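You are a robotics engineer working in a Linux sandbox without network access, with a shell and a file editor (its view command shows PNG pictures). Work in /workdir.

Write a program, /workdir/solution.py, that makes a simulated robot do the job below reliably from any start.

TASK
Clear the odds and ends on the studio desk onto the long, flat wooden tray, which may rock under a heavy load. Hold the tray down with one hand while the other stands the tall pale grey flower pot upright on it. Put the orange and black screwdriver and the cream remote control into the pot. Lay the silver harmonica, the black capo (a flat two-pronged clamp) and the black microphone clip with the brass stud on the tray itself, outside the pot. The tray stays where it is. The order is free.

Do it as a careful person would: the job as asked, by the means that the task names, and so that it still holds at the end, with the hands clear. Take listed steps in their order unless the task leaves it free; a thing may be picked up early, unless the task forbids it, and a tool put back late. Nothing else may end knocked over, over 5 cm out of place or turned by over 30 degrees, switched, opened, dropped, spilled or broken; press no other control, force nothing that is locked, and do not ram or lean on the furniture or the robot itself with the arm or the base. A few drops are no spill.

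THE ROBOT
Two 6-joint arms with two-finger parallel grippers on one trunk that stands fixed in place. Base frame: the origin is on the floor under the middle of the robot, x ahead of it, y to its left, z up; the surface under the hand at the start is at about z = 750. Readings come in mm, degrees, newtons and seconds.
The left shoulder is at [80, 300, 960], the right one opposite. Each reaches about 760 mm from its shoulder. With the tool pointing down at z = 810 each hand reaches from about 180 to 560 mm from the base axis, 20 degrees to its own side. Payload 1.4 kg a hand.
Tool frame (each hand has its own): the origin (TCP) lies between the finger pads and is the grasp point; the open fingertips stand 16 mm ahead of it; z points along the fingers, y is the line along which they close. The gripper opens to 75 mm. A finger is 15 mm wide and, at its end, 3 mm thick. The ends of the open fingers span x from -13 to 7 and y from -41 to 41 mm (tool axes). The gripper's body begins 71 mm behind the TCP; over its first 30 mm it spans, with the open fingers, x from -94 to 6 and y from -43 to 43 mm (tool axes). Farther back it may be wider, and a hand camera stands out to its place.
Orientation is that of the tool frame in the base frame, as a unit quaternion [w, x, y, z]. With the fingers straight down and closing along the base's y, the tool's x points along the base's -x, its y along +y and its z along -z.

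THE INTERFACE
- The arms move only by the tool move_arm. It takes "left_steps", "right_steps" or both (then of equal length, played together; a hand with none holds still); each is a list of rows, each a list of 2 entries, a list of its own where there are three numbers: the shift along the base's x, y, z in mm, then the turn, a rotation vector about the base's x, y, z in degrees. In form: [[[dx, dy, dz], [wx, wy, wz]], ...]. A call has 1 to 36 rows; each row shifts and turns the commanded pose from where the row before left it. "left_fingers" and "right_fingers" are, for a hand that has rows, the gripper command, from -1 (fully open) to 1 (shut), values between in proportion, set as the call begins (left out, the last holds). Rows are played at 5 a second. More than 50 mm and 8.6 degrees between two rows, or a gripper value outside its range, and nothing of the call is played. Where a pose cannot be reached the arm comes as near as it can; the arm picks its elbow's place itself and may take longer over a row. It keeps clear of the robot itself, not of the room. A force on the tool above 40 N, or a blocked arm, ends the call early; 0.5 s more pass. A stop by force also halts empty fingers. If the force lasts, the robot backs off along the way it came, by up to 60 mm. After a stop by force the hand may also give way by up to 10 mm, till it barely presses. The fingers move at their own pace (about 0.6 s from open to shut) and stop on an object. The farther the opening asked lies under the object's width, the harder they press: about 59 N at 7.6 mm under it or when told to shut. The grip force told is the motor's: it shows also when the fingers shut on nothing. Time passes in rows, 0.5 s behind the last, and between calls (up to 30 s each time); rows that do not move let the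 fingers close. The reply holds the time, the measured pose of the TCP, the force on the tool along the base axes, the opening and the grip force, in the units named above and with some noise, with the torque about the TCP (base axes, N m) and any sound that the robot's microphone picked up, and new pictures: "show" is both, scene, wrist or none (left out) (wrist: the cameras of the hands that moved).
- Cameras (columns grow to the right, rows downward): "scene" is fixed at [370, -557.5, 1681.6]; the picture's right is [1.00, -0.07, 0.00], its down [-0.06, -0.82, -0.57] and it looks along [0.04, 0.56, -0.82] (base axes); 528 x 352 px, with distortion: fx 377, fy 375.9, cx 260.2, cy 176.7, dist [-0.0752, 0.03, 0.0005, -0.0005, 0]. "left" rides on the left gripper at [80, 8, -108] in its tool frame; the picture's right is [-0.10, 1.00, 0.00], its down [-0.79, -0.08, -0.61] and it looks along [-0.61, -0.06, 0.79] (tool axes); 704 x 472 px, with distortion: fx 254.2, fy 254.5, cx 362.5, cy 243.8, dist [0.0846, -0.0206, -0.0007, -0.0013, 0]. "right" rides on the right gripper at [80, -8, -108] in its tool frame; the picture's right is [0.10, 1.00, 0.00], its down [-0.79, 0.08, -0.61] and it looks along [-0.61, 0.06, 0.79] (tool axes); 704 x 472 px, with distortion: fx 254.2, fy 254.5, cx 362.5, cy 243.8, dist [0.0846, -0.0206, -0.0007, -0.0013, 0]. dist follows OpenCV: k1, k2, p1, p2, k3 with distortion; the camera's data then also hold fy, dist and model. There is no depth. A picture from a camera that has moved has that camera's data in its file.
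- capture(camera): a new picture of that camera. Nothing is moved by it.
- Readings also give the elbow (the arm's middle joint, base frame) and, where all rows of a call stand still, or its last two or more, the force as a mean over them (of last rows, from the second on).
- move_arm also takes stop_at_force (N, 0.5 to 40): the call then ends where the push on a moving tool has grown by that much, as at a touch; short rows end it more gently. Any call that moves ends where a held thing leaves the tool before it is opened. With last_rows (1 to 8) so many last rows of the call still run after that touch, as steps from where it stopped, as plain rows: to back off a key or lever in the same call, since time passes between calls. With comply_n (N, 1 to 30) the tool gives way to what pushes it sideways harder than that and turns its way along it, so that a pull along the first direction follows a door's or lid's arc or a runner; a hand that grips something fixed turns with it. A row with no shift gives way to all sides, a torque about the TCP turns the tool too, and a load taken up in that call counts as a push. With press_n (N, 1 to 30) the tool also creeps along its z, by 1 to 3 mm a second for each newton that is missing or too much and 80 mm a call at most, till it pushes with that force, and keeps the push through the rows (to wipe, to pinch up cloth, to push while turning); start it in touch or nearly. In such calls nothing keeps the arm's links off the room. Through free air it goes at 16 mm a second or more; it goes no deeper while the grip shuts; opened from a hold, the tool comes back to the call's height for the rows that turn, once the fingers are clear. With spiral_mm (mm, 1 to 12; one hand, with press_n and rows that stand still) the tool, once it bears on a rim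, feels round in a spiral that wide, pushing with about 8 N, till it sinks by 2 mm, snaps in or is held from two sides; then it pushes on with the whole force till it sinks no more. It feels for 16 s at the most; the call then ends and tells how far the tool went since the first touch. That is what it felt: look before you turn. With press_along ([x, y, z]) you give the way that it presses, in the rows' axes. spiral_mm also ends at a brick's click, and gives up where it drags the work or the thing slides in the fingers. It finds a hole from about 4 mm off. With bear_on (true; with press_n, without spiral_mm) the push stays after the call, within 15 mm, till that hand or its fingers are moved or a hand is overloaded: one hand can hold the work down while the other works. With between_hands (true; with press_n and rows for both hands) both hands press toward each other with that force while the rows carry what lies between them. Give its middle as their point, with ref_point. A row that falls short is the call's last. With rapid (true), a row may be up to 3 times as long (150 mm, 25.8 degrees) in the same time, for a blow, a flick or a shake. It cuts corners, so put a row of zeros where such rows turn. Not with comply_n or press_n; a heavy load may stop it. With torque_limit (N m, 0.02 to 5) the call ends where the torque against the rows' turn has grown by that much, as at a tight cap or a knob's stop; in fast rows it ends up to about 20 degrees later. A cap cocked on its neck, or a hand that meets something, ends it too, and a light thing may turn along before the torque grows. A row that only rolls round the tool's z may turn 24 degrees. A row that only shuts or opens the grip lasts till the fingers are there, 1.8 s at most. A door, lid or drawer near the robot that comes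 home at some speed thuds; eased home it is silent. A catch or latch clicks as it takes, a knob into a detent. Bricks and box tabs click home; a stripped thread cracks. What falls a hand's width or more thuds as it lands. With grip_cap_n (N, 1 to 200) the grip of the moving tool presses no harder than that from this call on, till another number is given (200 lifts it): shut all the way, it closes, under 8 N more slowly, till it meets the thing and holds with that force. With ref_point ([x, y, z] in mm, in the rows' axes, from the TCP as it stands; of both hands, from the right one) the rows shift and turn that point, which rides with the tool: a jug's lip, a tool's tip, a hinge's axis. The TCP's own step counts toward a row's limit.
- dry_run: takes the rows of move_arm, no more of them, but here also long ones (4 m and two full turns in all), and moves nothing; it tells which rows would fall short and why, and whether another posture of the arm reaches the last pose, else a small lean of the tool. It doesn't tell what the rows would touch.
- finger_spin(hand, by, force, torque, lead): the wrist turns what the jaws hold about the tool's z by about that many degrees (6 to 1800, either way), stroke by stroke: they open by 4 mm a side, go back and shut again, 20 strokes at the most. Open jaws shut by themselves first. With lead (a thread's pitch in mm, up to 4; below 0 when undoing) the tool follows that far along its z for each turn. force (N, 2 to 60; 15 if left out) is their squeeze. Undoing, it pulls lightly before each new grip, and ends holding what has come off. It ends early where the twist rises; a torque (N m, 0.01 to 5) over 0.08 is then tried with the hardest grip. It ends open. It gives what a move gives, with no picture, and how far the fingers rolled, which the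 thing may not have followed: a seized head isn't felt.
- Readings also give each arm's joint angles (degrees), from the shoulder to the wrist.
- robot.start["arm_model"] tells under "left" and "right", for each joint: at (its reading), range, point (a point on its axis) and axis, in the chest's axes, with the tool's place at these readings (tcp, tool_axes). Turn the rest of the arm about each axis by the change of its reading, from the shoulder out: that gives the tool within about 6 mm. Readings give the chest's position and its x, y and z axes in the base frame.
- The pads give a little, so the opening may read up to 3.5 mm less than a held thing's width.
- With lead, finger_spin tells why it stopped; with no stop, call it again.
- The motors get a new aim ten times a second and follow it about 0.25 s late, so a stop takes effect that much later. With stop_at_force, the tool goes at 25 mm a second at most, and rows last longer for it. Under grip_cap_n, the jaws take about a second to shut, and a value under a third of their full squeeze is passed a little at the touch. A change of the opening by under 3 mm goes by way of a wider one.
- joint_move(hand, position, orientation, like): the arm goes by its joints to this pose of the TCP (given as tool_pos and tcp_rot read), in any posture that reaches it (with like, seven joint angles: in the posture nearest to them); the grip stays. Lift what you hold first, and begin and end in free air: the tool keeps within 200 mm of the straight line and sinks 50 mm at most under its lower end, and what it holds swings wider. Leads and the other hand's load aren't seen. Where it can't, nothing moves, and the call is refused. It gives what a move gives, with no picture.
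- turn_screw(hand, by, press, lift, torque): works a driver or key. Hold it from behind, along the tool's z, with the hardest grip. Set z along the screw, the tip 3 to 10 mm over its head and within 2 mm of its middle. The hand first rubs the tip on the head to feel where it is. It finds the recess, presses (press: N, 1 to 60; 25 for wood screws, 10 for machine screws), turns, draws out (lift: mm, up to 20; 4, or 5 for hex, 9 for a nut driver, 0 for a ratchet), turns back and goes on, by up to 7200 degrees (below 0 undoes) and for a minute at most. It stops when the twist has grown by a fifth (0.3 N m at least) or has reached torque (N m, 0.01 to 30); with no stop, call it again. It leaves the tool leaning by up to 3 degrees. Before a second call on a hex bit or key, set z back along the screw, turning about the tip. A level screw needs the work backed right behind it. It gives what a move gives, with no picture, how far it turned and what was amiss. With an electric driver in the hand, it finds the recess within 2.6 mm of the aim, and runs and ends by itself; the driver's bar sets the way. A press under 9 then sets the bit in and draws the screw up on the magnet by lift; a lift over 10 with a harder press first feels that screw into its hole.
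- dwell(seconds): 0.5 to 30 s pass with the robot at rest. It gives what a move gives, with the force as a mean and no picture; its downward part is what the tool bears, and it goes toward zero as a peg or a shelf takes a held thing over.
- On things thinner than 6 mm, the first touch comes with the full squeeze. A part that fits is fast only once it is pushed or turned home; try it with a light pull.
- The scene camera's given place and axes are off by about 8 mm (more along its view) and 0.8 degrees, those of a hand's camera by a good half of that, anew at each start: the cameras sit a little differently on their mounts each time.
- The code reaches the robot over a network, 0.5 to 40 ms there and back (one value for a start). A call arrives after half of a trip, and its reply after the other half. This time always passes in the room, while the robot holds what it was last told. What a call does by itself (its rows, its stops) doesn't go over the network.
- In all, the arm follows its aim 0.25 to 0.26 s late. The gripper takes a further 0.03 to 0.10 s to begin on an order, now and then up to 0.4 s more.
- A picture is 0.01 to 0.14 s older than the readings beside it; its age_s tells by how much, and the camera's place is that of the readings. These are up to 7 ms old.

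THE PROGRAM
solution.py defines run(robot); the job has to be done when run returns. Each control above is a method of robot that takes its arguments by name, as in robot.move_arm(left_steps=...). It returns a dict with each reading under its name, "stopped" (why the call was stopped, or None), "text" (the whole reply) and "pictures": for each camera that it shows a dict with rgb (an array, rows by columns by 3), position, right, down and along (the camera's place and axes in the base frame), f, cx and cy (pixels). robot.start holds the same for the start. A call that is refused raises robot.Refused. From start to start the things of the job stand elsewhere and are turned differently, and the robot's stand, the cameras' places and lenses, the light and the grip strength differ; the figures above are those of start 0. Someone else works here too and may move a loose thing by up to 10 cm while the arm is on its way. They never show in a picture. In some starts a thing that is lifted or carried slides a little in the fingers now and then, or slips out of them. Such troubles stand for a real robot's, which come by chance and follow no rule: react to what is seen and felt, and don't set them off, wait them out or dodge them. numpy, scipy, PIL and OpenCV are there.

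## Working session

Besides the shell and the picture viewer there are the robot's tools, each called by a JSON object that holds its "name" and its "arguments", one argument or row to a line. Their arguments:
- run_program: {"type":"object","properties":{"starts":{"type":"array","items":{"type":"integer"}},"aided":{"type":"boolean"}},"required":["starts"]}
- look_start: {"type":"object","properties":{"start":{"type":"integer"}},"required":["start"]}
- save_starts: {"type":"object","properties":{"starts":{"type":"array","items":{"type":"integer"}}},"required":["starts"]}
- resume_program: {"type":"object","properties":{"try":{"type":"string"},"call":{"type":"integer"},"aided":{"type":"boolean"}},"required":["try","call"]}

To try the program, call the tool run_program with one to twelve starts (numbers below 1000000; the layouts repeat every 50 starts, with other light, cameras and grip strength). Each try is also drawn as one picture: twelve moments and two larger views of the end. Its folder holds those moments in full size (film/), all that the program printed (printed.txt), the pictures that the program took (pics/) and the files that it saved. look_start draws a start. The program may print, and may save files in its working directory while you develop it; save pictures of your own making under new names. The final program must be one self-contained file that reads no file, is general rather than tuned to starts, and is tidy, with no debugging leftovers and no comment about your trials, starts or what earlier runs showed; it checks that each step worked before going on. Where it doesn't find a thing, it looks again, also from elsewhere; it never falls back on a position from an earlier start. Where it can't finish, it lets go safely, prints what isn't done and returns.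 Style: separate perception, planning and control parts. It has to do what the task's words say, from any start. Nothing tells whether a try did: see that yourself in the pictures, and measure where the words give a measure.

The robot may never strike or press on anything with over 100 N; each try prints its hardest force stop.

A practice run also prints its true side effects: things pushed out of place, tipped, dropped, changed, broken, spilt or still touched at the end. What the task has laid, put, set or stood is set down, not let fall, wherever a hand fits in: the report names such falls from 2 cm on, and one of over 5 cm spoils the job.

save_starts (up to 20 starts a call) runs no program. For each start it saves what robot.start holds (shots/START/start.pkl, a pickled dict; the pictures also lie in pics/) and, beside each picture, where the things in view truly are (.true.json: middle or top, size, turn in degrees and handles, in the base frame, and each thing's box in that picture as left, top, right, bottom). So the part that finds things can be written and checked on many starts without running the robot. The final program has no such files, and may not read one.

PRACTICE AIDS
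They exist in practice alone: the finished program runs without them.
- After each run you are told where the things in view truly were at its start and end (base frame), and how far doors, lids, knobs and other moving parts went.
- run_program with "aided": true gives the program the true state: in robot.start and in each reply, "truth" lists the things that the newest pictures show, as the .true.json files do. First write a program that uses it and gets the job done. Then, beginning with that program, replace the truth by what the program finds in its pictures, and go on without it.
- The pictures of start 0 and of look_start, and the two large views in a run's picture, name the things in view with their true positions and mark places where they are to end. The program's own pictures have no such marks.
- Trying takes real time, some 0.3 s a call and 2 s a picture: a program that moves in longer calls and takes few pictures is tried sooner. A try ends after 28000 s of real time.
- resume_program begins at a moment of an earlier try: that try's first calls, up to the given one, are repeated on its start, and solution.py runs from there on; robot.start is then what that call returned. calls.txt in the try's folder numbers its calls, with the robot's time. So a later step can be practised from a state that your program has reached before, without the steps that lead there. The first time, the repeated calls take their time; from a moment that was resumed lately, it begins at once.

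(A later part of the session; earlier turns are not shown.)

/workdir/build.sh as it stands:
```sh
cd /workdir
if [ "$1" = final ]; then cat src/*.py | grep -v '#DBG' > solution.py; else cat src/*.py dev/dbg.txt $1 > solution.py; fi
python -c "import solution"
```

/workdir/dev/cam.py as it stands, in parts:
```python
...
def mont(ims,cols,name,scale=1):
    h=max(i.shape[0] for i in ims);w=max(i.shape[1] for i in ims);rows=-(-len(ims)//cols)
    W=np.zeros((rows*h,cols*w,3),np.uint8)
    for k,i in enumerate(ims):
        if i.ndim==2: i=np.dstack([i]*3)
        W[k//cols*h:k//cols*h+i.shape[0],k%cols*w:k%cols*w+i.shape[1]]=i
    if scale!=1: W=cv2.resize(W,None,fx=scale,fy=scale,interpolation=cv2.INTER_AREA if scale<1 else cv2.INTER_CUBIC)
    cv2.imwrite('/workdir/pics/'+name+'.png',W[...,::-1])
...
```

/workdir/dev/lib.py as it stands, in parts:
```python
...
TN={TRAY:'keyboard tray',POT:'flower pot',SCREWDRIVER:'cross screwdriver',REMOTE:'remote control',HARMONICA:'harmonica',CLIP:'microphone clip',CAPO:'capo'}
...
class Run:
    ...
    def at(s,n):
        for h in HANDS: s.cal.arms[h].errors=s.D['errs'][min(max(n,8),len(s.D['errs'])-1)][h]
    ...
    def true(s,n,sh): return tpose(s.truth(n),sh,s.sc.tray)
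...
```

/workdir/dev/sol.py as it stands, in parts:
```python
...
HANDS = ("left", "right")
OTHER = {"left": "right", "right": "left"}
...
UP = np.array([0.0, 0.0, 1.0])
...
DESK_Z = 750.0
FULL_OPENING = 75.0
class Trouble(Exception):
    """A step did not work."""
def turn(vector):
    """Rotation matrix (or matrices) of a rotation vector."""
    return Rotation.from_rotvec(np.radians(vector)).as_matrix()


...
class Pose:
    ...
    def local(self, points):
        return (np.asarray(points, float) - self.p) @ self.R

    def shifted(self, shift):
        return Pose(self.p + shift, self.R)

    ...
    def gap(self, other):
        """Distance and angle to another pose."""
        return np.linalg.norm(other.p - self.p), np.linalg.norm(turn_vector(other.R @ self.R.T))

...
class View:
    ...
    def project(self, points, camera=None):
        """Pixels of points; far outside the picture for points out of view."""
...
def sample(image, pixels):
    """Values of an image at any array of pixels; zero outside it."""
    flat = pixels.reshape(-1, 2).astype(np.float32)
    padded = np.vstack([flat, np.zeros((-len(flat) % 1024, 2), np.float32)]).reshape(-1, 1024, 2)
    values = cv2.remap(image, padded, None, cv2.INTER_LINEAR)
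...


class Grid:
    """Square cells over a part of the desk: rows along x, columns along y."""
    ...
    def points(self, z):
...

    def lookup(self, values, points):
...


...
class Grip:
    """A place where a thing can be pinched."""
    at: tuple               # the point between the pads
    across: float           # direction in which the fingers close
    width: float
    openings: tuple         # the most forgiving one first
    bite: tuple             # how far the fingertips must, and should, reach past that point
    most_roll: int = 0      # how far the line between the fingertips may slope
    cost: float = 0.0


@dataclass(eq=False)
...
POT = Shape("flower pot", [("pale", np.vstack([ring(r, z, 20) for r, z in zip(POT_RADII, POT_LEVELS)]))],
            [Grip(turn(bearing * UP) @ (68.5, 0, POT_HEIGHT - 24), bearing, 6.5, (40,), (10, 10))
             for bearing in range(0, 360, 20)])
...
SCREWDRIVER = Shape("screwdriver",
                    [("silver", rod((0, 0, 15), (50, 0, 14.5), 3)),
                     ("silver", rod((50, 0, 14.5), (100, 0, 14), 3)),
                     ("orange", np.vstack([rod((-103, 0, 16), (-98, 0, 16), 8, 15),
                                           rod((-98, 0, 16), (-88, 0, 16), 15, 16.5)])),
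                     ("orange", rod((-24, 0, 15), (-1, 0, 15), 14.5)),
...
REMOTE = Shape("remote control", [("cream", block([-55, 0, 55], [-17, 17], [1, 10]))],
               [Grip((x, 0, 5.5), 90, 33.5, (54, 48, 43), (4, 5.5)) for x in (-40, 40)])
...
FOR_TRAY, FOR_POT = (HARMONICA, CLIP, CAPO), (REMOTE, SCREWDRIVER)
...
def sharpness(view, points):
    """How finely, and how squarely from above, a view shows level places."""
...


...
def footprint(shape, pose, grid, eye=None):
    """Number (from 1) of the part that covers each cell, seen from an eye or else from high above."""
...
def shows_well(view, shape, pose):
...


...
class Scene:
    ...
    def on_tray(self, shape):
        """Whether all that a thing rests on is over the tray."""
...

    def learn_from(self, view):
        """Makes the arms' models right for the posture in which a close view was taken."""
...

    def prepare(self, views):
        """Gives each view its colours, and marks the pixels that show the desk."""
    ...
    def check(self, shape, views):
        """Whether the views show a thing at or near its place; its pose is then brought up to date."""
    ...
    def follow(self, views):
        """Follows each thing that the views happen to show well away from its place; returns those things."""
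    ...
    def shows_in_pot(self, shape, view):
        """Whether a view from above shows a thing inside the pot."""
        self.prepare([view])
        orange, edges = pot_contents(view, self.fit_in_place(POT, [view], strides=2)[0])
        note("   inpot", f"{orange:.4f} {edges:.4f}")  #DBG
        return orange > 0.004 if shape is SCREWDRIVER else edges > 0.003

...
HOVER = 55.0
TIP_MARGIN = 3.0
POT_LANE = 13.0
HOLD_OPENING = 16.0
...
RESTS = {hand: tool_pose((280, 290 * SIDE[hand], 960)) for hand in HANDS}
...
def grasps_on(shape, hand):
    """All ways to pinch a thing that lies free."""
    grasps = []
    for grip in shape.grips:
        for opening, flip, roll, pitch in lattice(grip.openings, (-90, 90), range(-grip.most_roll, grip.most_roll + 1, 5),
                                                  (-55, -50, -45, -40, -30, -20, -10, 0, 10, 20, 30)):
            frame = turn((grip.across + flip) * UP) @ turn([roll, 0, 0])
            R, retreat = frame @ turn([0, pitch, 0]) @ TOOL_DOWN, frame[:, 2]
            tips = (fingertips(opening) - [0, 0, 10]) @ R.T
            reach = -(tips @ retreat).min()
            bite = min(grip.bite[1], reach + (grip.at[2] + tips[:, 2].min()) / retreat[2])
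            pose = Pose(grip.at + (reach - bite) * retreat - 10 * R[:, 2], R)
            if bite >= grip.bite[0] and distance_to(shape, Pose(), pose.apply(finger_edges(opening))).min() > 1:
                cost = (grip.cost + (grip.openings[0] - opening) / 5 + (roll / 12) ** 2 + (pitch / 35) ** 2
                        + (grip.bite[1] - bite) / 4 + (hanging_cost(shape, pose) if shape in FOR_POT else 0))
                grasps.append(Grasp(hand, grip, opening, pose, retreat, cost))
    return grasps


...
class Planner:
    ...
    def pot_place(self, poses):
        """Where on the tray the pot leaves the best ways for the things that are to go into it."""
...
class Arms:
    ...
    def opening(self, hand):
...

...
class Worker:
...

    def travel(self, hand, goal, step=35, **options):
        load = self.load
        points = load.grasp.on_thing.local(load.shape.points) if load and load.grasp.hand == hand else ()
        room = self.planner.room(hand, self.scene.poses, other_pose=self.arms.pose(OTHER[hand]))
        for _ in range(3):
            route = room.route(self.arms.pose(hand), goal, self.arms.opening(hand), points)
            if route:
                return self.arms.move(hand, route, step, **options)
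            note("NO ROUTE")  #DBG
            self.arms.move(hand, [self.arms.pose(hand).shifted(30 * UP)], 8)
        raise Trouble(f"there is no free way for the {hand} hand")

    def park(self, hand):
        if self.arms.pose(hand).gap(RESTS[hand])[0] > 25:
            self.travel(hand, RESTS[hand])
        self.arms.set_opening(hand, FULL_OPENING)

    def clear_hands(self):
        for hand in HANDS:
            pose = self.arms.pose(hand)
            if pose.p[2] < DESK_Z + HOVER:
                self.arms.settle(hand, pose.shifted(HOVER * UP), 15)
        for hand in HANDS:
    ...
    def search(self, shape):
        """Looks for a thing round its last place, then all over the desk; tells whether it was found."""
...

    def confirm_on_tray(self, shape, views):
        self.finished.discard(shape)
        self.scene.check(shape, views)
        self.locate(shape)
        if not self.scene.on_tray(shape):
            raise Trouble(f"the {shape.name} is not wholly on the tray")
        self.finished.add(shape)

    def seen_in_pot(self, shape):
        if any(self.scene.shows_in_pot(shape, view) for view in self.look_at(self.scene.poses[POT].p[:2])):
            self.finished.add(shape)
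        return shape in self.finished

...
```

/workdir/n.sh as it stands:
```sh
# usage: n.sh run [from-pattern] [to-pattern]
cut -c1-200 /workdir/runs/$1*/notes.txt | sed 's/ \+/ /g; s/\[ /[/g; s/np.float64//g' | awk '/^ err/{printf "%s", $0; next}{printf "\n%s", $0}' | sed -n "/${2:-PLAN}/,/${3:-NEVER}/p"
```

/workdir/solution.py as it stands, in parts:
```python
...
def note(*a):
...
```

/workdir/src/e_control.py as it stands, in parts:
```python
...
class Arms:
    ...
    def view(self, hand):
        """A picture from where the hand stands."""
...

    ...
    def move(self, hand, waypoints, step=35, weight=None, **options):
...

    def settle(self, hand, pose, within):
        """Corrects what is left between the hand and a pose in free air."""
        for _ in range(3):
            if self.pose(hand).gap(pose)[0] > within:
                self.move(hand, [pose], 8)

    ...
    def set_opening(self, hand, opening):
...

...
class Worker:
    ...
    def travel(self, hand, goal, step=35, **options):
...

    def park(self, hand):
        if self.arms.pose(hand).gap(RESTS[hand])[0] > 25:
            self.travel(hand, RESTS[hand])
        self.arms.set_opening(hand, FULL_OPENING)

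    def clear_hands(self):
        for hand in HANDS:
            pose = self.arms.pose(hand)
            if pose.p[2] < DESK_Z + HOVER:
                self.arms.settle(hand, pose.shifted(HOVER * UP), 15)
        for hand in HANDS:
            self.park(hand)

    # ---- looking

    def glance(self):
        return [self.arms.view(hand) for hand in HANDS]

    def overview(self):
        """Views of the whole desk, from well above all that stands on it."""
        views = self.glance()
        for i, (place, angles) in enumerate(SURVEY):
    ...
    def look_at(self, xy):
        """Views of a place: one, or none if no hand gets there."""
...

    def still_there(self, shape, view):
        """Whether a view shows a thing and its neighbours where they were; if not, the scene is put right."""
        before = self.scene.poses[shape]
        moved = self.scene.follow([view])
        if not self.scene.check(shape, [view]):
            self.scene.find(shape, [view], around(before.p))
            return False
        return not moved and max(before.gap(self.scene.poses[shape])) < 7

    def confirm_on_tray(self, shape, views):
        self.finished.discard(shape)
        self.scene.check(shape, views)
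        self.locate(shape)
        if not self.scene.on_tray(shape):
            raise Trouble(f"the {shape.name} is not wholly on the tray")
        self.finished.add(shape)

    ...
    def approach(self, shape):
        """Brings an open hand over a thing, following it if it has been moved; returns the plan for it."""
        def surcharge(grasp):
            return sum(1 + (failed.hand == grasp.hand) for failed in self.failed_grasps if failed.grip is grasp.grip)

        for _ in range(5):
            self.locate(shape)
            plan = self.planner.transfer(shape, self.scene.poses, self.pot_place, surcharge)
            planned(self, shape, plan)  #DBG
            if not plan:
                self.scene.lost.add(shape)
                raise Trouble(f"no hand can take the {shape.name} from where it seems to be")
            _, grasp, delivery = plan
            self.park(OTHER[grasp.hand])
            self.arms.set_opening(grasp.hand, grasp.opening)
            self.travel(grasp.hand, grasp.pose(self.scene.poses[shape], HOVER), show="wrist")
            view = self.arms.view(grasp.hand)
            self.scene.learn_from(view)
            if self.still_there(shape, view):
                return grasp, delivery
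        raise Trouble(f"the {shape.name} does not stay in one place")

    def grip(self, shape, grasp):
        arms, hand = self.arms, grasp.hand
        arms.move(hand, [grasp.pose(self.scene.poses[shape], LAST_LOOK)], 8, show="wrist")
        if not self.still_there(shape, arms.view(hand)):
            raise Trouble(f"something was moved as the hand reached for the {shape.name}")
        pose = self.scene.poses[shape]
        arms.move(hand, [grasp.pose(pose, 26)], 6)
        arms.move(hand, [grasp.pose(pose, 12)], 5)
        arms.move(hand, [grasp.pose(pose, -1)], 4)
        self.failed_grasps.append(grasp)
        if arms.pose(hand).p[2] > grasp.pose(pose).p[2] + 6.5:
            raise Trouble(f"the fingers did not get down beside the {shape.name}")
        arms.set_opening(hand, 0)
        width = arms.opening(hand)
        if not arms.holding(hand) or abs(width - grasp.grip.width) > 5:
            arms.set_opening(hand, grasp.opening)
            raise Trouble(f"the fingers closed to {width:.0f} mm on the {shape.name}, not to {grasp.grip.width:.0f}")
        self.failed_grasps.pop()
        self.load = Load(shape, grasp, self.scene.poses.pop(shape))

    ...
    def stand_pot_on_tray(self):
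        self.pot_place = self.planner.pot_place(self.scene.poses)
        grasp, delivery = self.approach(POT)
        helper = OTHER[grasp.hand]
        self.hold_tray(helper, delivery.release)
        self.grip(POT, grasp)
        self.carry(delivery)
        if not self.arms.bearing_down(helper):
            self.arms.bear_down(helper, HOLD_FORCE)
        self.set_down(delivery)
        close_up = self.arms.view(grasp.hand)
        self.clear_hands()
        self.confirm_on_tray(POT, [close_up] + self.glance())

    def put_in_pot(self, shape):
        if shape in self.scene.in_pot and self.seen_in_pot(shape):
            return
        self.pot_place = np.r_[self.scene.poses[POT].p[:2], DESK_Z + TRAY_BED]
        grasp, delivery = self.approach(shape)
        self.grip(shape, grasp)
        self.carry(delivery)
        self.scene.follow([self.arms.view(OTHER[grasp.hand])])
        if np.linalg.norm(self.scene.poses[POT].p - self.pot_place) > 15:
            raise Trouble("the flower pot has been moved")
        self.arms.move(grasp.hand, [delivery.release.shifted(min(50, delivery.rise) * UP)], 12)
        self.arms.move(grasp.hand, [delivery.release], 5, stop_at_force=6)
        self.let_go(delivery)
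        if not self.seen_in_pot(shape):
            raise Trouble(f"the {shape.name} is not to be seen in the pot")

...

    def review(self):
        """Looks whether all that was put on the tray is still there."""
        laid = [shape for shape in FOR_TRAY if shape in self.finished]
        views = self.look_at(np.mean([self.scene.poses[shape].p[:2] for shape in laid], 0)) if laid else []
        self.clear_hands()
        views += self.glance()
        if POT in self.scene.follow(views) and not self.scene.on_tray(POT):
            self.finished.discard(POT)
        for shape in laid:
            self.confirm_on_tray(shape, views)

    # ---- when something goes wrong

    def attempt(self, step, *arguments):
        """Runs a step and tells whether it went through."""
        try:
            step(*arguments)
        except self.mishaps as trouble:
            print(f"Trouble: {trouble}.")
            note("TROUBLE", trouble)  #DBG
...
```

```bash
cd /workdir && python - <<'E'
def sub(f,*pairs):
    s=open(f).read()
    for a,b in zip(pairs[::2],pairs[1::2]):
        assert a in s,(f,a)
        s=s.replace(a,b)
    open(f,'w').write(s)
import inspect
open('dev/ed.py','w').write('''def sub(f,*pairs):
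    f={'a':'a_base','s':'a_shapes','b':'b_calib','c':'c_perception','d':'d_planning','e':'e_control'}.get(f,f)
    f=f if '/' in f else '/workdir/src/'+f+'.py'
    s=open(f).read()
    for a,b in zip(pairs[::2],pairs[1::2]):
        if isinstance(a,tuple):
            i=s.index(a[0]);j=s.index(a[1],i) if a[1] else len(s);s=s[:i]+b+s[j:]
        else:
            assert s.count(a)==1,(f,a,s.count(a))
            s=s.replace(a,b)
    open(f,'w').write(s)
''')
E
python - <<'E'
from dev.ed import sub
sub('s','''    cost: float = 0.0
''','''    cost: float = 0.0
    lean: float = 0.0       # how far the pinched faces lean in the direction in which the fingers close
''',"bearing, 6.5, (40,), (10, 10))","bearing, 7, (40,), (10, 10), lean=4)")
sub('d',"frame = turn((grip.across + flip) * UP) @ turn([roll, 0, 0])","frame = turn(grip.across * UP) @ turn([0, grip.lean + roll, 0]) @ turn(flip * UP)","POT_LANE = 13.0","POT_LANE = 15.0")
sub('c',"orange > 0.004 if shape is SCREWDRIVER else edges > 0.003","orange > 0.006 if shape is SCREWDRIVER else edges > 0.03")
sub('e','''    def settle(self, hand, pose, within):
        """Corrects what is left between the hand and a pose in free air."""''','''    def settle(self, hand, pose, within, **options):
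        """Moves to a pose, and tries again if the hand is left short of it."""''',
"self.move(hand, [pose], 8)","self.move(hand, [pose], 8, **options)",
"self.arms.move(grasp.hand, [delivery.release], 5, stop_at_force=6)","self.arms.settle(grasp.hand, delivery.release, 6, stop_at_force=7)",
('    def still_there','    def confirm_on_tray'),'''    def still_there(self, shape, views):
        """Whether the views show a thing and its neighbours where they were; if not, the scene is put right.

        The first view is the close one.
        """
        before = self.scene.poses[shape]
        moved = self.scene.follow(views)
        return self.scene.check(shape, views[:1]) and not moved and max(before.gap(self.scene.poses[shape])) < 8

''',
'''            view = self.arms.view(grasp.hand)
            self.scene.learn_from(view)
            if self.still_there(shape, view):''','''            views = [self.arms.view(hand) for hand in (grasp.hand, OTHER[grasp.hand])]
            self.scene.learn_from(views[0])
            if self.still_there(shape, views):''',
"self.still_there(shape, arms.view(hand))","self.still_there(shape, [arms.view(hand)])",
'''        close_up = self.arms.view(grasp.hand)
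        self.clear_hands()
        self.confirm_on_tray(POT, [close_up] + self.glance())
''','''        self.confirm_on_tray(POT, self.look_at(self.pot_place[:2]) + self.glance())
        self.scene.shows_in_pot(REMOTE, self.look_at(self.pot_place[:2])[0])  #DBG
''',
('    def park(','    # ---- looking'),'''    def park(self, hand):
        pose = self.arms.pose(hand)
        if pose.p[2] < DESK_Z + HOVER:
            self.arms.settle(hand, pose.shifted(HOVER * UP), 15)
        if pose.gap(RESTS[hand])[0] > 25:
            self.travel(hand, RESTS[hand])
        self.arms.set_opening(hand, FULL_OPENING)

    def clear_hands(self):
        for hand in HANDS:
            self.park(hand)

''',
('    def review(','    # ---- when something'),'''    def review(self):
        """Looks whether all that was put on the tray is still there."""
        views = []
        for shape in (POT, *FOR_TRAY):
            if shape in self.finished:
                pose = self.scene.poses[shape]
                self.scene.prepare(views)
                views = [view for view in views if shows_well(view, shape, pose)] or self.look_at(pose.p[:2])
                self.confirm_on_tray(shape, views or self.glance())

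''')
E
sh build.sh; grep -n "def look_at" -A12 src/e_control.py
```

```text
186:    def look_at(self, xy):
187-        """Views of a place: one, or none if no hand gets there."""
188-        viewpoint = self.planner.viewpoint(xy)
189-        if not viewpoint:
190-            return []
191-        hand, pose = viewpoint
192-        self.park(OTHER[hand])
193-        self.travel(hand, pose)
194-        self.arms.set_opening(hand, FULL_OPENING)
195-        return [self.arms.view(hand)]
196-
197-    def search(self, shape):
198-        """Looks for a thing round its last place, then all over the desk; tells whether it was found."""
```

```bash
cd /workdir && python - <<'E'
from dev.ed import sub
sub('e',('    def travel(','    def clear_hands'),'''    def travel(self, hand, goal, step=35, **options):
        arms, load = self.arms, ()
        if self.load and self.load.grasp.hand == hand:
            load = self.load.grasp.on_thing.local(self.load.shape.points)
        elif arms.pose(hand).p[2] < DESK_Z + HOVER:
            arms.settle(hand, arms.pose(hand).shifted(HOVER * UP), 15)
        room = self.planner.room(hand, self.scene.poses, other_pose=arms.pose(OTHER[hand]))
        for _ in range(3):
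            route = room.route(arms.pose(hand), goal, arms.opening(hand), load)
            if route:
                arms.move(hand, route, step, **options)
                return
            note("NO ROUTE")  #DBG
            arms.move(hand, [arms.pose(hand).shifted(30 * UP)], 8)
        raise Trouble(f"there is no free way for the {hand} hand")

    def park(self, hand):
        if self.arms.pose(hand).gap(RESTS[hand])[0] > 25:
            self.travel(hand, RESTS[hand])
        self.arms.set_opening(hand, FULL_OPENING)

''',('    def confirm_on_tray','    def seen_in_pot'),'''    def confirm_on_tray(self, shape, views):
        """Counts a thing as finished if these views, or else a second look, show it on the tray."""
        self.finished.discard(shape)
        if not (self.scene.check(shape, views) and self.scene.on_tray(shape)
                or self.search(shape) and self.scene.on_tray(shape)):
            raise Trouble(f"the {shape.name} is not to be seen wholly on the tray")
        self.finished.add(shape)

''')
E
sh build.sh
```

```text
(no output)
```

{"name": "run_program", "arguments": {
  "starts": [3,6,7,8,9,10],
  "aided": true
}}

```text
start 3: the program ran to its end; ended at 408 s after 160 calls; force stops 0; side effects: none; picture: runs/014_start3/film.png
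truly, at the start (base frame, mm): capo middle [574.0, -48.0, 756.0], turned -90.0 degrees; keyboard tray middle [450.0, -10.0, 757.0], turned -90.0 degrees; flower pot middle [620.0, -170.0, 843.0], turned -90.0 degrees; cross screwdriver middle [587.0, 115.0, 765.0], turned 87.0 degrees; remote control middle [387.0, -307.0, 755.0], turned 3.0 degrees; harmonica middle [385.0, 269.0, 760.0], turned -90.0 degrees; microphone clip middle [500.0, 252.0, 765.0], turned -90.0 degrees; fifth c mini keyboard key middle [431.0, 320.0, 767.0], turned to -0.0 degrees (shut 0.0, open 3.0); fourth b mini keyboard key middle [429.0, 338.0, 767.0], turned to -0.0 degrees (shut 0.0, open 3.0); stop key middle [471.0, -323.0, 779.0], slid to -0.0 (shut 0.0, open 3.0); fourth a sharp mini keyboard key middle [448.0, 347.0, 773.0], turned to -0.0 degrees (shut 0.0, open 3.0); fourth a mini keyboard key middle [426.0, 357.0, 767.0], turned to -0.0 degrees (shut 0.0, open 3.0); play key middle [471.0, -351.0, 779.0], slid to -0.0 (shut 0.0, open 3.0); fourth g sharp mini keyboard key middle [449.0, 365.0, 773.0], turned to -0.0 degrees (shut 0.0, open 3.0); fourth g mini keyboard key middle [426.0, 375.0, 767.0], turned to -0.0 degrees (shut 0.0, open 3.0); record key middle [471.0, -379.0, 779.0], slid to -0.0 (shut 0.0, open 3.0)
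truly, at the end (base frame, mm): capo middle [451.0, 6.0, 764.0], turned -89.0 degrees; keyboard tray middle [450.0, -10.0, 757.0], turned -90.0 degrees; flower pot middle [454.0, -128.0, 851.0], turned -89.0 degrees; cross screwdriver middle [454.0, -137.0, 862.0], turned 175.0 degrees; harmonica middle [456.0, 170.0, 768.0], turned -1.0 degrees; microphone clip middle [442.0, 101.0, 773.0], turned -90.0 degrees; fifth c mini keyboard key middle [431.0, 320.0, 767.0], turned to -0.0 degrees (shut 0.0, open 3.0); fourth b mini keyboard key middle [429.0, 338.0, 767.0], turned to -0.0 degrees (shut 0.0, open 3.0); fourth a mini keyboard key middle [426.0, 357.0, 767.0], turned to -0.0 degrees (shut 0.0, open 3.0); fourth g mini keyboard key middle [426.0, 375.0, 767.0], turned to -0.0 degrees (shut 0.0, open 3.0); fourth a sharp mini keyboard key middle [448.0, 347.0, 773.0], turned to -0.0 degrees (shut 0.0, open 3.0); stop key middle [471.0, -323.0, 779.0], slid to -0.0 (shut 0.0, open 3.0); fourth g sharp mini keyboard key middle [449.0, 365.0, 773.0], turned to -0.0 degrees (shut 0.0, open 3.0); fourth f mini keyboard key middle [431.0, 394.0, 767.0], turned to -0.0 degrees (shut 0.0, open 3.0); play key middle [471.0, -351.0, 779.0], slid to -0.0 (shut 0.0, open 3.0); fourth f sharp mini keyboard key middle [450.0, 383.0, 773.0], turned to -0.0 degrees (shut 0.0, open 3.0)
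truly, parts that move: fifth c mini keyboard key turns from 0 (shut) to 3 (open) degrees: -0 at the start, -0 to -0 on the way, -0 at the end; fourth b mini keyboard key turns from 0 (shut) to 3 (open) degrees: -0 at the start, -0 to -0 on the way, -0 at the end; stop key slides from 0 (shut) to 3 (open) mm: -0 at the start, -0 to -0 on the way, -0 at the end; fourth a sharp mini keyboard key turns from 0 (shut) to 3 (open) degrees: -0 at the start, -0 to -0 on the way, -0 at the end; fourth a mini keyboard key turns from 0 (shut) to 3 (open) degrees: -0 at the start, -0 to -0 on the way, -0 at the end; play key slides from 0 (shut) to 3 (open) mm: -0 at the start, -0 to -0 on the way, -0 at the end; fourth g sharp mini keyboard key turns from 0 (shut) to 3 (open) degrees: -0 at the start, -0 to -0 on the way, -0 at the end; fourth g mini keyboard key turns from 0 (shut) to 3 (open) degrees: -0 at the start, -0 to -0 on the way, -0 at the end
Everything is on the tray.

start 6: the program ran to its end; ended at 391 s after 159 calls; force stops 0; side effects: none; picture: runs/014_start6/film.png
truly, at the start (base frame, mm): capo middle [574.0, -98.0, 756.0], turned -90.0 degrees; keyboard tray middle [450.0, -60.0, 757.0], turned -90.0 degrees; flower pot middle [620.0, -220.0, 843.0], turned -90.0 degrees; cross screwdriver middle [577.0, 56.0, 765.0], turned -87.0 degrees; remote control middle [386.0, -351.0, 755.0], turned 164.0 degrees; harmonica middle [385.0, 219.0, 760.0], turned -90.0 degrees; microphone clip middle [500.0, 202.0, 765.0], turned -90.0 degrees; fourth a mini keyboard key middle [426.0, 307.0, 767.0], turned to -0.0 degrees (shut 0.0, open 3.0); fourth b mini keyboard key middle [429.0, 288.0, 767.0], turned to -0.0 degrees (shut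 0.0, open 3.0); fourth a sharp mini keyboard key middle [448.0, 297.0, 773.0], turned to -0.0 degrees (shut 0.0, open 3.0); fourth g sharp mini keyboard key middle [449.0, 315.0, 773.0], turned to -0.0 degrees (shut 0.0, open 3.0); fourth g mini keyboard key middle [426.0, 325.0, 767.0], turned to -0.0 degrees (shut 0.0, open 3.0); fifth c mini keyboard key middle [431.0, 270.0, 767.0], turned to -0.0 degrees (shut 0.0, open 3.0); fourth f sharp mini keyboard key middle [450.0, 333.0, 773.0], turned to -0.0 degrees (shut 0.0, open 3.0); fourth f mini keyboard key middle [431.0, 344.0, 767.0], turned to -0.0 degrees (shut 0.0, open 3.0); fourth e mini keyboard key middle [431.0, 359.0, 767.0], turned to -0.0 degrees (shut 0.0, open 3.0)
truly, at the end (base frame, mm): capo middle [456.0, -220.0, 764.0], turned -91.0 degrees; keyboard tray middle [451.0, -60.0, 757.0], turned -90.0 degrees; flower pot middle [458.0, -94.0, 851.0], turned -88.0 degrees; cross screwdriver middle [485.0, -100.0, 864.0], turned 172.0 degrees; harmonica middle [462.0, 119.0, 768.0], turned 0.0 degrees; microphone clip middle [450.0, 52.0, 773.0], turned -90.0 degrees; fourth a mini keyboard key middle [426.0, 307.0, 767.0], turned to -0.0 degrees (shut 0.0, open 3.0); fourth b mini keyboard key middle [429.0, 288.0, 767.0], turned to -0.0 degrees (shut 0.0, open 3.0); fourth g mini keyboard key middle [426.0, 325.0, 767.0], turned to -0.0 degrees (shut 0.0, open 3.0); fifth c mini keyboard key middle [431.0, 270.0, 767.0], turned to -0.0 degrees (shut 0.0, open 3.0); fourth f mini keyboard key middle [431.0, 344.0, 767.0], turned to -0.0 degrees (shut 0.0, open 3.0); fourth a sharp mini keyboard key middle [448.0, 297.0, 773.0], turned to -0.0 degrees (shut 0.0, open 3.0); fourth g sharp mini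 keyboard key middle [449.0, 315.0, 773.0], turned to -0.0 degrees (shut 0.0, open 3.0); fourth e mini keyboard key middle [431.0, 359.0, 767.0], turned to -0.0 degrees (shut 0.0, open 3.0); fourth f sharp mini keyboard key middle [450.0, 333.0, 773.0], turned to -0.0 degrees (shut 0.0, open 3.0); fourth d mini keyboard key middle [428.0, 379.0, 767.0], turned to -0.0 degrees (shut 0.0, open 3.0)
truly, parts that move: fourth a mini keyboard key turns from 0 (shut) to 3 (open) degrees: -0 at the start, -0 to -0 on the way, -0 at the end; fourth b mini keyboard key turns from 0 (shut) to 3 (open) degrees: -0 at the start, -0 to -0 on the way, -0 at the end; fourth a sharp mini keyboard key turns from 0 (shut) to 3 (open) degrees: -0 at the start, -0 to -0 on the way, -0 at the end; fourth g sharp mini keyboard key turns from 0 (shut) to 3 (open) degrees: -0 at the start, -0 to -0 on the way, -0 at the end; fourth g mini keyboard key turns from 0 (shut) to 3 (open) degrees: -0 at the start, -0 to -0 on the way, -0 at the end; fifth c mini keyboard key turns from 0 (shut) to 3 (open) degrees: -0 at the start, -0 to -0 on the way, -0 at the end; fourth f sharp mini keyboard key turns from 0 (shut) to 3 (open) degrees: -0 at the start, -0 to -0 on the way, -0 at the end; fourth f mini keyboard key turns from 0 (shut) to 3 (open) degrees: -0 at the start, -0 to -0 on the way, -0 at the end
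Everything is on the tray.

start 7: the simulator could not run this start; take another

start 8: the simulator could not run this start; take another

start 9: the program ran to its end; ended at 436 s after 177 calls; force stops 0; side effects: none; picture: runs/014_start9/film.png
truly, at the start (base frame, mm): capo middle [524.0, -48.0, 756.0], turned -90.0 degrees; keyboard tray middle [400.0, -10.0, 757.0], turned -90.0 degrees; flower pot middle [570.0, -170.0, 843.0], turned -90.0 degrees; cross screwdriver middle [528.0, 144.0, 765.0], turned 89.0 degrees; remote control middle [335.0, -315.0, 755.0], turned 0.0 degrees; harmonica middle [335.0, 269.0, 760.0], turned -90.0 degrees; microphone clip middle [450.0, 252.0, 765.0], turned -90.0 degrees; stop key middle [421.0, -323.0, 779.0], slid to -0.0 (shut 0.0, open 3.0); play key middle [421.0, -351.0, 779.0], slid to -0.0 (shut 0.0, open 3.0); fourth a sharp mini keyboard key middle [398.0, 347.0, 773.0], turned to -0.0 degrees (shut 0.0, open 3.0); fifth c mini keyboard key middle [381.0, 320.0, 767.0], turned to -0.0 degrees (shut 0.0, open 3.0); fourth b mini keyboard key middle [379.0, 338.0, 767.0], turned to -0.0 degrees (shut 0.0, open 3.0); fourth g sharp mini keyboard key middle [399.0, 365.0, 773.0], turned to -0.0 degrees (shut 0.0, open 3.0); solo key middle [472.0, -323.0, 779.0], slid to -0.0 (shut 0.0, open 3.0); fourth a mini keyboard key middle [376.0, 357.0, 767.0], turned to -0.0 degrees (shut 0.0, open 3.0); record key middle [421.0, -379.0, 779.0], slid to -0.0 (shut 0.0, open 3.0)
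truly, at the end (base frame, mm): capo middle [401.0, -169.0, 764.0], turned -89.0 degrees; keyboard tray middle [400.0, -10.0, 757.0], turned -90.0 degrees; flower pot middle [406.0, -16.0, 851.0], turned -82.0 degrees; cross screwdriver middle [377.0, -5.0, 891.0], turned -176.0 degrees; harmonica middle [412.0, 171.0, 768.0], turned 0.0 degrees; microphone clip middle [399.0, 110.0, 773.0], turned -91.0 degrees; fifth c mini keyboard key middle [381.0, 320.0, 767.0], turned to -0.0 degrees (shut 0.0, open 3.0); fourth b mini keyboard key middle [379.0, 338.0, 767.0], turned to -0.0 degrees (shut 0.0, open 3.0); fourth a mini keyboard key middle [376.0, 357.0, 767.0], turned to -0.0 degrees (shut 0.0, open 3.0); fourth a sharp mini keyboard key middle [398.0, 347.0, 773.0], turned to -0.0 degrees (shut 0.0, open 3.0); fourth g mini keyboard key middle [376.0, 375.0, 767.0], turned to -0.0 degrees (shut 0.0, open 3.0); stop key middle [421.0, -323.0, 779.0], slid to -0.0 (shut 0.0, open 3.0); fourth g sharp mini keyboard key middle [399.0, 365.0, 773.0], turned to -0.0 degrees (shut 0.0, open 3.0); play key middle [421.0, -351.0, 779.0], slid to -0.0 (shut 0.0, open 3.0); fourth f sharp mini keyboard key middle [400.0, 383.0, 773.0], turned to -0.0 degrees (shut 0.0, open 3.0); fourth f mini keyboard key middle [381.0, 394.0, 767.0], turned to -0.0 degrees (shut 0.0, open 3.0)
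truly, parts that move: stop key slides from 0 (shut) to 3 (open) mm: -0 at the start, -0 to -0 on the way, -0 at the end; play key slides from 0 (shut) to 3 (open) mm: -0 at the start, -0 to -0 on the way, -0 at the end; fourth a sharp mini keyboard key turns from 0 (shut) to 3 (open) degrees: -0 at the start, -0 to -0 on the way, -0 at the end; fifth c mini keyboard key turns from 0 (shut) to 3 (open) degrees: -0 at the start, -0 to -0 on the way, -0 at the end; fourth b mini keyboard key turns from 0 (shut) to 3 (open) degrees: -0 at the start, -0 to -0 on the way, -0 at the end; fourth g sharp mini keyboard key turns from 0 (shut) to 3 (open) degrees: -0 at the start, -0 to -0 on the way, -0 at the end; solo key slides from 0 (shut) to 3 (open) mm: -0 at the start, -0 to -0 on the way, -0 at the end; fourth a mini keyboard key turns from 0 (shut) to 3 (open) degrees: -0 at the start, -0 to -0 on the way, -0 at the end
Trouble: a move was stopped (stopped in row 8 (left hand): the held thing left the tool; the commanded pose is now the measured one).
Everything is on the tray.

start 10: the program ran to its end; ended at 496 s after 205 calls; force stops 0; side effects: none; picture: runs/014_start10/film.png
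truly, at the start (base frame, mm): capo middle [574.0, -48.0, 756.0], turned -90.0 degrees; keyboard tray middle [450.0, -10.0, 757.0], turned -90.0 degrees; flower pot middle [620.0, -170.0, 843.0], turned -90.0 degrees; cross screwdriver middle [580.0, 100.0, 765.0], turned -90.0 degrees; remote control middle [385.0, -315.0, 755.0], turned 0.0 degrees; harmonica middle [367.0, 341.0, 760.0], turned -93.0 degrees; microphone clip middle [500.0, 252.0, 765.0], turned -90.0 degrees; stop key middle [471.0, -323.0, 779.0], slid to -0.0 (shut 0.0, open 3.0); fifth c mini keyboard key middle [431.0, 320.0, 767.0], turned to -0.0 degrees (shut 0.0, open 3.0); fourth b mini keyboard key middle [429.0, 338.0, 767.0], turned to -0.0 degrees (shut 0.0, open 3.0); fourth a sharp mini keyboard key middle [448.0, 347.0, 773.0], turned to -0.0 degrees (shut 0.0, open 3.0); play key middle [471.0, -351.0, 779.0], slid to -0.0 (shut 0.0, open 3.0); fourth a mini keyboard key middle [426.0, 357.0, 767.0], turned to -0.0 degrees (shut 0.0, open 3.0); fourth g sharp mini keyboard key middle [449.0, 365.0, 773.0], turned to -0.0 degrees (shut 0.0, open 3.0); fourth g mini keyboard key middle [426.0, 375.0, 767.0], turned to -0.0 degrees (shut 0.0, open 3.0); record key middle [471.0, -379.0, 779.0], slid to -0.0 (shut 0.0, open 3.0)
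truly, at the end (base frame, mm): capo middle [455.0, -170.0, 764.0], turned -89.0 degrees; keyboard tray middle [450.0, -10.0, 757.0], turned -90.0 degrees; flower pot middle [456.0, -50.0, 851.0], turned -92.0 degrees; cross screwdriver middle [457.0, -51.0, 854.0], turned 148.0 degrees; harmonica middle [367.0, 341.0, 760.0], turned -93.0 degrees; microphone clip middle [447.0, 160.0, 773.0], turned -98.0 degrees; fifth c mini keyboard key middle [431.0, 320.0, 767.0], turned to -0.0 degrees (shut 0.0, open 3.0); fourth b mini keyboard key middle [429.0, 338.0, 767.0], turned to -0.0 degrees (shut 0.0, open 3.0); fourth a mini keyboard key middle [426.0, 357.0, 767.0], turned to -0.0 degrees (shut 0.0, open 3.0); stop key middle [471.0, -323.0, 779.0], slid to -0.0 (shut 0.0, open 3.0); fourth g mini keyboard key middle [426.0, 375.0, 767.0], turned to -0.0 degrees (shut 0.0, open 3.0); fourth a sharp mini keyboard key middle [448.0, 347.0, 773.0], turned to -0.0 degrees (shut 0.0, open 3.0); play key middle [471.0, -351.0, 779.0], slid to -0.0 (shut 0.0, open 3.0); fourth g sharp mini keyboard key middle [449.0, 365.0, 773.0], turned to -0.0 degrees (shut 0.0, open 3.0); fourth f mini keyboard key middle [431.0, 394.0, 767.0], turned to -0.0 degrees (shut 0.0, open 3.0); record key middle [471.0, -379.0, 779.0], slid to -0.0 (shut 0.0, open 3.0)
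truly, parts that move: stop key slides from 0 (shut) to 3 (open) mm: -0 at the start, -0 to -0 on the way, -0 at the end; fifth c mini keyboard key turns from 0 (shut) to 3 (open) degrees: -0 at the start, -0 to -0 on the way, -0 at the end; fourth b mini keyboard key turns from 0 (shut) to 3 (open) degrees: -0 at the start, -0 to -0 on the way, -0 at the end; fourth a sharp mini keyboard key turns from 0 (shut) to 3 (open) degrees: -0 at the start, -0 to -0 on the way, -0 at the end; play key slides from 0 (shut) to 3 (open) mm: -0 at the start, -0 to -0 on the way, -0 at the end; fourth a mini keyboard key turns from 0 (shut) to 3 (open) degrees: -0 at the start, -0 to -0 on the way, -0 at the end; fourth g sharp mini keyboard key turns from 0 (shut) to 3 (open) degrees: -0 at the start, -0 to -0 on the way, -0 at the end; fourth g mini keyboard key turns from 0 (shut) to 3 (open) degrees: -0 at the start, -0 to -0 on the way, -0 at the end
Trouble: no hand can take the harmonica from where it seems to be.
Trouble: no hand can take the harmonica from where it seems to be.
Trouble: no hand can take the harmonica from where it seems to be.
Trouble: no hand can take the harmonica from where it seems to be.
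Trouble: a move was stopped (stopped in row 7 (left hand): the held thing left the tool; the commanded pose is now the measured one).
Trouble: no hand can take the harmonica from where it seems to be.
Trouble: no hand can take the harmonica from where it seems to be.
Trouble: no hand can take the harmonica from where it seems to be.
Trouble: no hand can take the harmonica from where it seems to be.
Not done: harmonica.
```

```bash
cd /workdir; sh s.sh 014
```

```text
== 014_start10
 flow:.74 scre:.79 remo:.90 harm:.60(5,1) capo:.76 micr:.75 <pot place 30.0 53 [1, 8, 1]>
 PLAN harmonica none <TROUBLE no hand can take the harmonica from where it seems to be> <search harmonica> harm:.58(4,1)
 PLAN harmonica none <TROUBLE no hand can take the harmonica from where it seems to be> <search harmonica> harm:.55(4,1)
 PLAN harmonica none <TROUBLE no hand can take the harmonica from where it seems to be> <search harmonica> harm:.56(4,2)
 PLAN harmonica none <TROUBLE no hand can take the harmonica from where it seems to be>
 micr c2.9 l1/73 z[.0 .0 -1.0] ->[-170 -1 8.] micr:.96 micr:.94 <#31 stopped in row 7 (left hand): the held thing left the tool; the commanded pose is now the measured o> <TROUBLE a move was stopped (stopped in row 7 (left hand): the held thing left the tool; th> <search microphone clip> micr:.82
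 micr c3.0 l1/73 z[.0 .0 -1.0] ->[-170 -1 8.] micr:.92 micr:.94 micr:.79
 capo c6.9 r0/75 z[.64 -.01 -.77] ->[160 -1 8.] capo:.75 capo:.73 capo:.84 <pot place 30.0 32 [1, 8, 1]>
 flow c.7 r8/40 z[.23 .45 -.86] ->[30 15 8.] flow:.80 flow:.79 PK[-2,-6,3]t2 flow:.84 <inpot 0.0000 0.0037>
 remo c7.8 r0/54 z[-.01 -.17 -.98] ->[41 18 97.] remo:.05 remo:.05 <inpot 0.0000 0.0612>
 scre c.8 l0/54 z[.06 -.35 -.94] ->[53 34 118.] scre:.00 scre:.01 PK[-18,8,6]t-18 <inpot 0.0671 0.1528> flow:.88 micr:.89 capo:.83 <search harmonica> harm:.52
 PLAN harmonica none <TROUBLE no hand can take the harmonica from where it seems to be> <search harmonica> harm:.53
 PLAN harmonica none <TROUBLE no hand can take the harmonica from where it seems to be> <search harmonica> harm:.54
 PLAN harmonica none <TROUBLE no hand can take the harmonica from where it seems to be> <search harmonica> harm:.53
 PLAN harmonica none <TROUBLE no hand can take the harmonica from where it seems to be> flow:.89 micr:.89 capo:.83
== 014_start3
 flow:.75 scre:.65 remo:.87 harm:.74 capo:.69 micr:.68 <pot place 30.0 56 [1, 8, 53]> <pot place 10.0 47 [1, 6, 42]> <pot place 60.0 73 [1, 14, 54]> <pot place 85.0 91 [1, 22, 14]> <pot place 110.0 84 [1, 24, 9]> <pot place 135.0 62 [1, 24, 9]> <pot place -50.0 40 [1, 6, None]> <pot place -110.0 45 [1, 8, None]>
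 harm c3.3 l0/48 z[.0 .0 -1.0] ->[-180 11 8.] harm:.93 harm:.93 harm:.89
 micr c5.1 l1/73 z[.0 .0 -1.0] ->[-110 -1 8.] micr:.92 micr:.92 micr:.81
 capo c9.5 r0/75 z[.64 .0 -.77] ->[-20 -1 8.] capo:.51 capo:.55 PK[-1,-6,-4]t0 capo:.37(51,143) <search capo> capo:.71 <pot place 30.0 -51 []> <pot place 10.0 -49 []> <pot place 60.0 -23 []> <pot place 85.0 2 []> <pot place 110.0 27 [1, 24, 9]> <pot place 135.0 52 [1, 24, 9]> <pot place -50.0 -53 []> <pot place -110.0 -52 []>
 flow c.7 r8/40 z[.23 .45 -.86] ->[110 15 8.] flow:.77 flow:.75(0,5) flow:.75(7,-6) <inpot 0.0000 0.0254>
 remo c24.9 r0/54 z[.01 -.17 -.98] ->[123 33 125.] remo:.99 remo:.99 <inpot 0.0000 0.0599>
 scre c9.2 l0/46 z[.25 -.19 -.95] ->[131 25 139.] scre:.96 scre:.96 <inpot 0.0590 0.1563> flow:.77(9,2) harm:.93 micr:.87 capo:.84
== 014_start6
 flow:.74 scre:.78 remo:.81 harm:.77 capo:.77 micr:.74 <pot place 30.0 57 [0, 4, 1]>
 harm c3.3 l0/48 z[.0 .0 -1.0] ->[-180 11 8.] harm:.93 harm:.93 harm:.91
 micr c5.2 l1/73 z[.0 .0 -1.0] ->[-110 -1 8.] micr:.95 micr:.92 micr:.94
 capo c6.9 r0/75 z[.64 .0 -.77] ->[160 -1 8.] capo:.86 capo:.86 capo:.65 <pot place 30.0 32 [0, 4, 1]>
 flow c.4 r8/40 z[.18 .3 -.94] ->[30 15 8.] flow:.75 flow:.73 flow:.68(7,-2) <inpot 0.0000 0.0230>
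 remo c4.0 r1/54 z[.14 .48 -.87] ->[36 34 88.] remo:.01 remo:.01 <inpot 0.0000 0.0756>
 scre c.8 l0/54 z[.0 -.17 -.98] ->[44 41 122.] scre:.02 scre:.02 <inpot 0.0633 0.1737> flow:.81(6,-3) harm:.95 micr:.89 capo:.82
== 014_start7
== 014_start8
== 014_start9
 flow:.75 scre:.84 remo:.91 harm:.76 capo:.80 micr:.80 <pot place 30.0 68 [0, 8, 10]> <pot place 10.0 55 [0, 5, 11]> <pot place 60.0 90 [0, 14, 5]> <pot place 85.0 100 [0, 15, 3]> <pot place 110.0 92 [0, 22, 2]> <pot place 135.0 69 [0, 33, 2]> <pot place -50.0 35 [0, 5, 51]> <pot place -110.0 34 [1, 5, 54]>
 harm c3.3 l0/48 z[.0 .0 -1.0] ->[-180 11 8.] harm:.93 harm:.93 harm:.91
 micr c5.1 l1/73 z[.0 .0 -1.0] ->[-120 -1 8.] micr:.92 micr:.92 PK[-1,2,0]t4 micr:.48
 capo c5.5 r0/75 z[.64 .02 -.77] ->[160 -1 8.] capo:.76 capo:.72 capo:.87 <pot place 30.0 33 [0, 8, 10]> <pot place 10.0 43 [0, 5, 11]> <pot place 60.0 3 []> <pot place 85.0 -21 []> <pot place 110.0 -44 []> <pot place 135.0 -47 []> <pot place -50.0 -16 []> <pot place -110.0 -49 []>
 flow c.0 r10/40 z[.07 .02 -1.0] ->[10 15 8.] flow:.84 flow:.80 PK[-6,10,-2]t0 PK[-5,7,-3]t1 flow:.71(4,-1) <inpot 0.0000 0.0099>
 remo c5.3 r1/54 z[-.0 -.34 -.94] ->[7 23 88.] remo:.06 remo:.05 <inpot 0.0000 0.0387>
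 scre c11.4 l0/54 z[-.08 -.34 -.94] ->[6 14 151.] scre:.97 scre:.96 <#137 stopped in row 8 (left hand): the held thing left the tool; the commanded pose is now the measured o> <TROUBLE a move was stopped (stopped in row 8 (left hand): the held thing left the tool; th> <search screwdriver> scre:.74t136
 scre c42.3 l0/54 z[-.29 -.72 -.63] ->[4 -43 146.] scre:.83t136 scre:.76t136 PK[4,-2,-7]t135 <#159 stopped in row 3 (left hand): the force on the tool changed by as much as was asked; the commanded p> <#160 stopped in row 2 (left hand): the force on the tool changed by as much as was asked; the commanded p> <#161 stopped in row 1 (left hand): the force on the tool changed by as much as was asked; the commanded p> PK[-4,4,-6]t98 <inpot 0.0417 0.0677> flow:.87 harm:.82 micr:.84 capo:.83Traceback (most recent call last):
  File "<stdin>", line 3, in <module>
FileNotFoundError: [Errno 2] No such file or directory: '/workdir/runs/014_start7/notes.txt'
Traceback (most recent call last):
  File "<stdin>", line 3, in <module>
FileNotFoundError: [Errno 2] No such file or directory: '/workdir/runs/014_start8/notes.txt'
```

```bash
cd /workdir && ls -la runs/014_start7 runs/014_start8 | head -20; tail -3 runs/014_start7/calls.txt runs/014_start7/printed.txt; free -m; df -h /workdir | tail -1; du -sh runs; cd dev; cat > w6.py <<'E'
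from lib import *
def mapim(R,lo,hi,k=2,poses=None):
    sc=R.sc;g=Grid(lo,hi,1/k);pts=g.points(752);tot=np.zeros(g.shape+(3,));W=np.full(g.shape,1e-6)
    for n in range(8):
        for h in HANDS:
            R.at(n);v=R.cal.view(R.L[n],h);px=v.project(pts);w=sample(v.clear,px)*sharpness(v,pts)**6;tot+=w[...,None]*sample(v.rgb,px);W+=w
    im=np.uint8(tot/W[...,None])
    for d,c in zip(sc.gear[::-1],((0,128,255),(255,0,0))):
        cv2.drawContours(im,cv2.findContours(np.uint8(sc.grid.lookup(d,pts)<0),cv2.RETR_LIST,cv2.CHAIN_APPROX_NONE)[0],-1,c,1)
    for sh,P in (poses or {}).items():
        cv2.drawContours(im,cv2.findContours(np.uint8(footprint(sh,P,g)>0),cv2.RETR_LIST,cv2.CHAIN_APPROX_NONE)[0],-1,(0,255,0),1)
    return im[::-1,::-1].copy()
if __name__=='__main__':
    R=Run(sys.argv[1]);n=int(sys.argv[2]);c=R.true(n,[s for s in TN if s.name[:4]==sys.argv[3]][0]).p[:2]
    mont([mapim(R,c-(90,130),c+(90,130),2.6,{s:R.true(n,s) for s in TN})]+[cv2.resize(R.view(int(a)).rgb,(676,468)) for a in sys.argv[4:]],2,'a',1)
E
grep -m3 -B2 "fits" ../runs/014_start10/notes.txt >/dev/null; sh ../n.sh 014_start10 "search" "TROUBLE" | head -6; python w6.py 014_start10 8 harm 12
```

```text
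runs/014_start7:
total 116
drwxr-xr-x  4 agent agent  4096 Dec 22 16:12 .
drwxr-xr-x 24 agent agent  4096 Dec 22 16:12 ..
drwxr-xr-x  2 agent agent  4096 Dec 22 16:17 .link
drwxr-xr-x  2 agent agent  4096 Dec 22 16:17 pics
-rw-r--r--  1 agent agent   135 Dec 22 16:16 printed.txt
-rw-r--r--  1 agent agent 97355 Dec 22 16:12 solution.py

runs/014_start8:
total 112
drwxr-xr-x  4 agent agent  4096 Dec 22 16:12 .
drwxr-xr-x 24 agent agent  4096 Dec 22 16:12 ..
drwxr-xr-x  2 agent agent  4096 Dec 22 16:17 .link
drwxr-xr-x  2 agent agent  4096 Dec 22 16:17 pics
-rw-r--r--  1 agent agent     0 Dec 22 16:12 printed.txt
-rw-r--r--  1 agent agent 97355 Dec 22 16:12 solution.py
               total        used        free      shared  buff/cache   available
Mem:            3984         334        3474          13         398        3650
Swap:              0           0           0
/dev/vda        252G  3.7G   78G   5% /
2.2G	runs
search harmonica
 #8 t50 l n7 [391.1 318.7 909.3] F [-9.5, -1.4, -1.8] w 75.0 0.0  err [-3.9 -3.2 -0.4] 1.3
 #9 t52 l n1 [391.3 318.6 909.3] F [-4.64, -0.58, -0.95] w 75.0 0.0 pic 
 fits [(array([381., 330.]), -97, 0.58), (array([445., 321.]), 174, 0.05), (array([446., 454.]), -81, 0.1), (array([422., 320.]), -6, 0.05)]
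 seen harmonica [381.1 329.6 750. ] -97 q0.58 off [4.1 1. 0. ] -1 tilt 0 @ 9
PLAN harmonica nonetail: option used in invalid context -- 3
```

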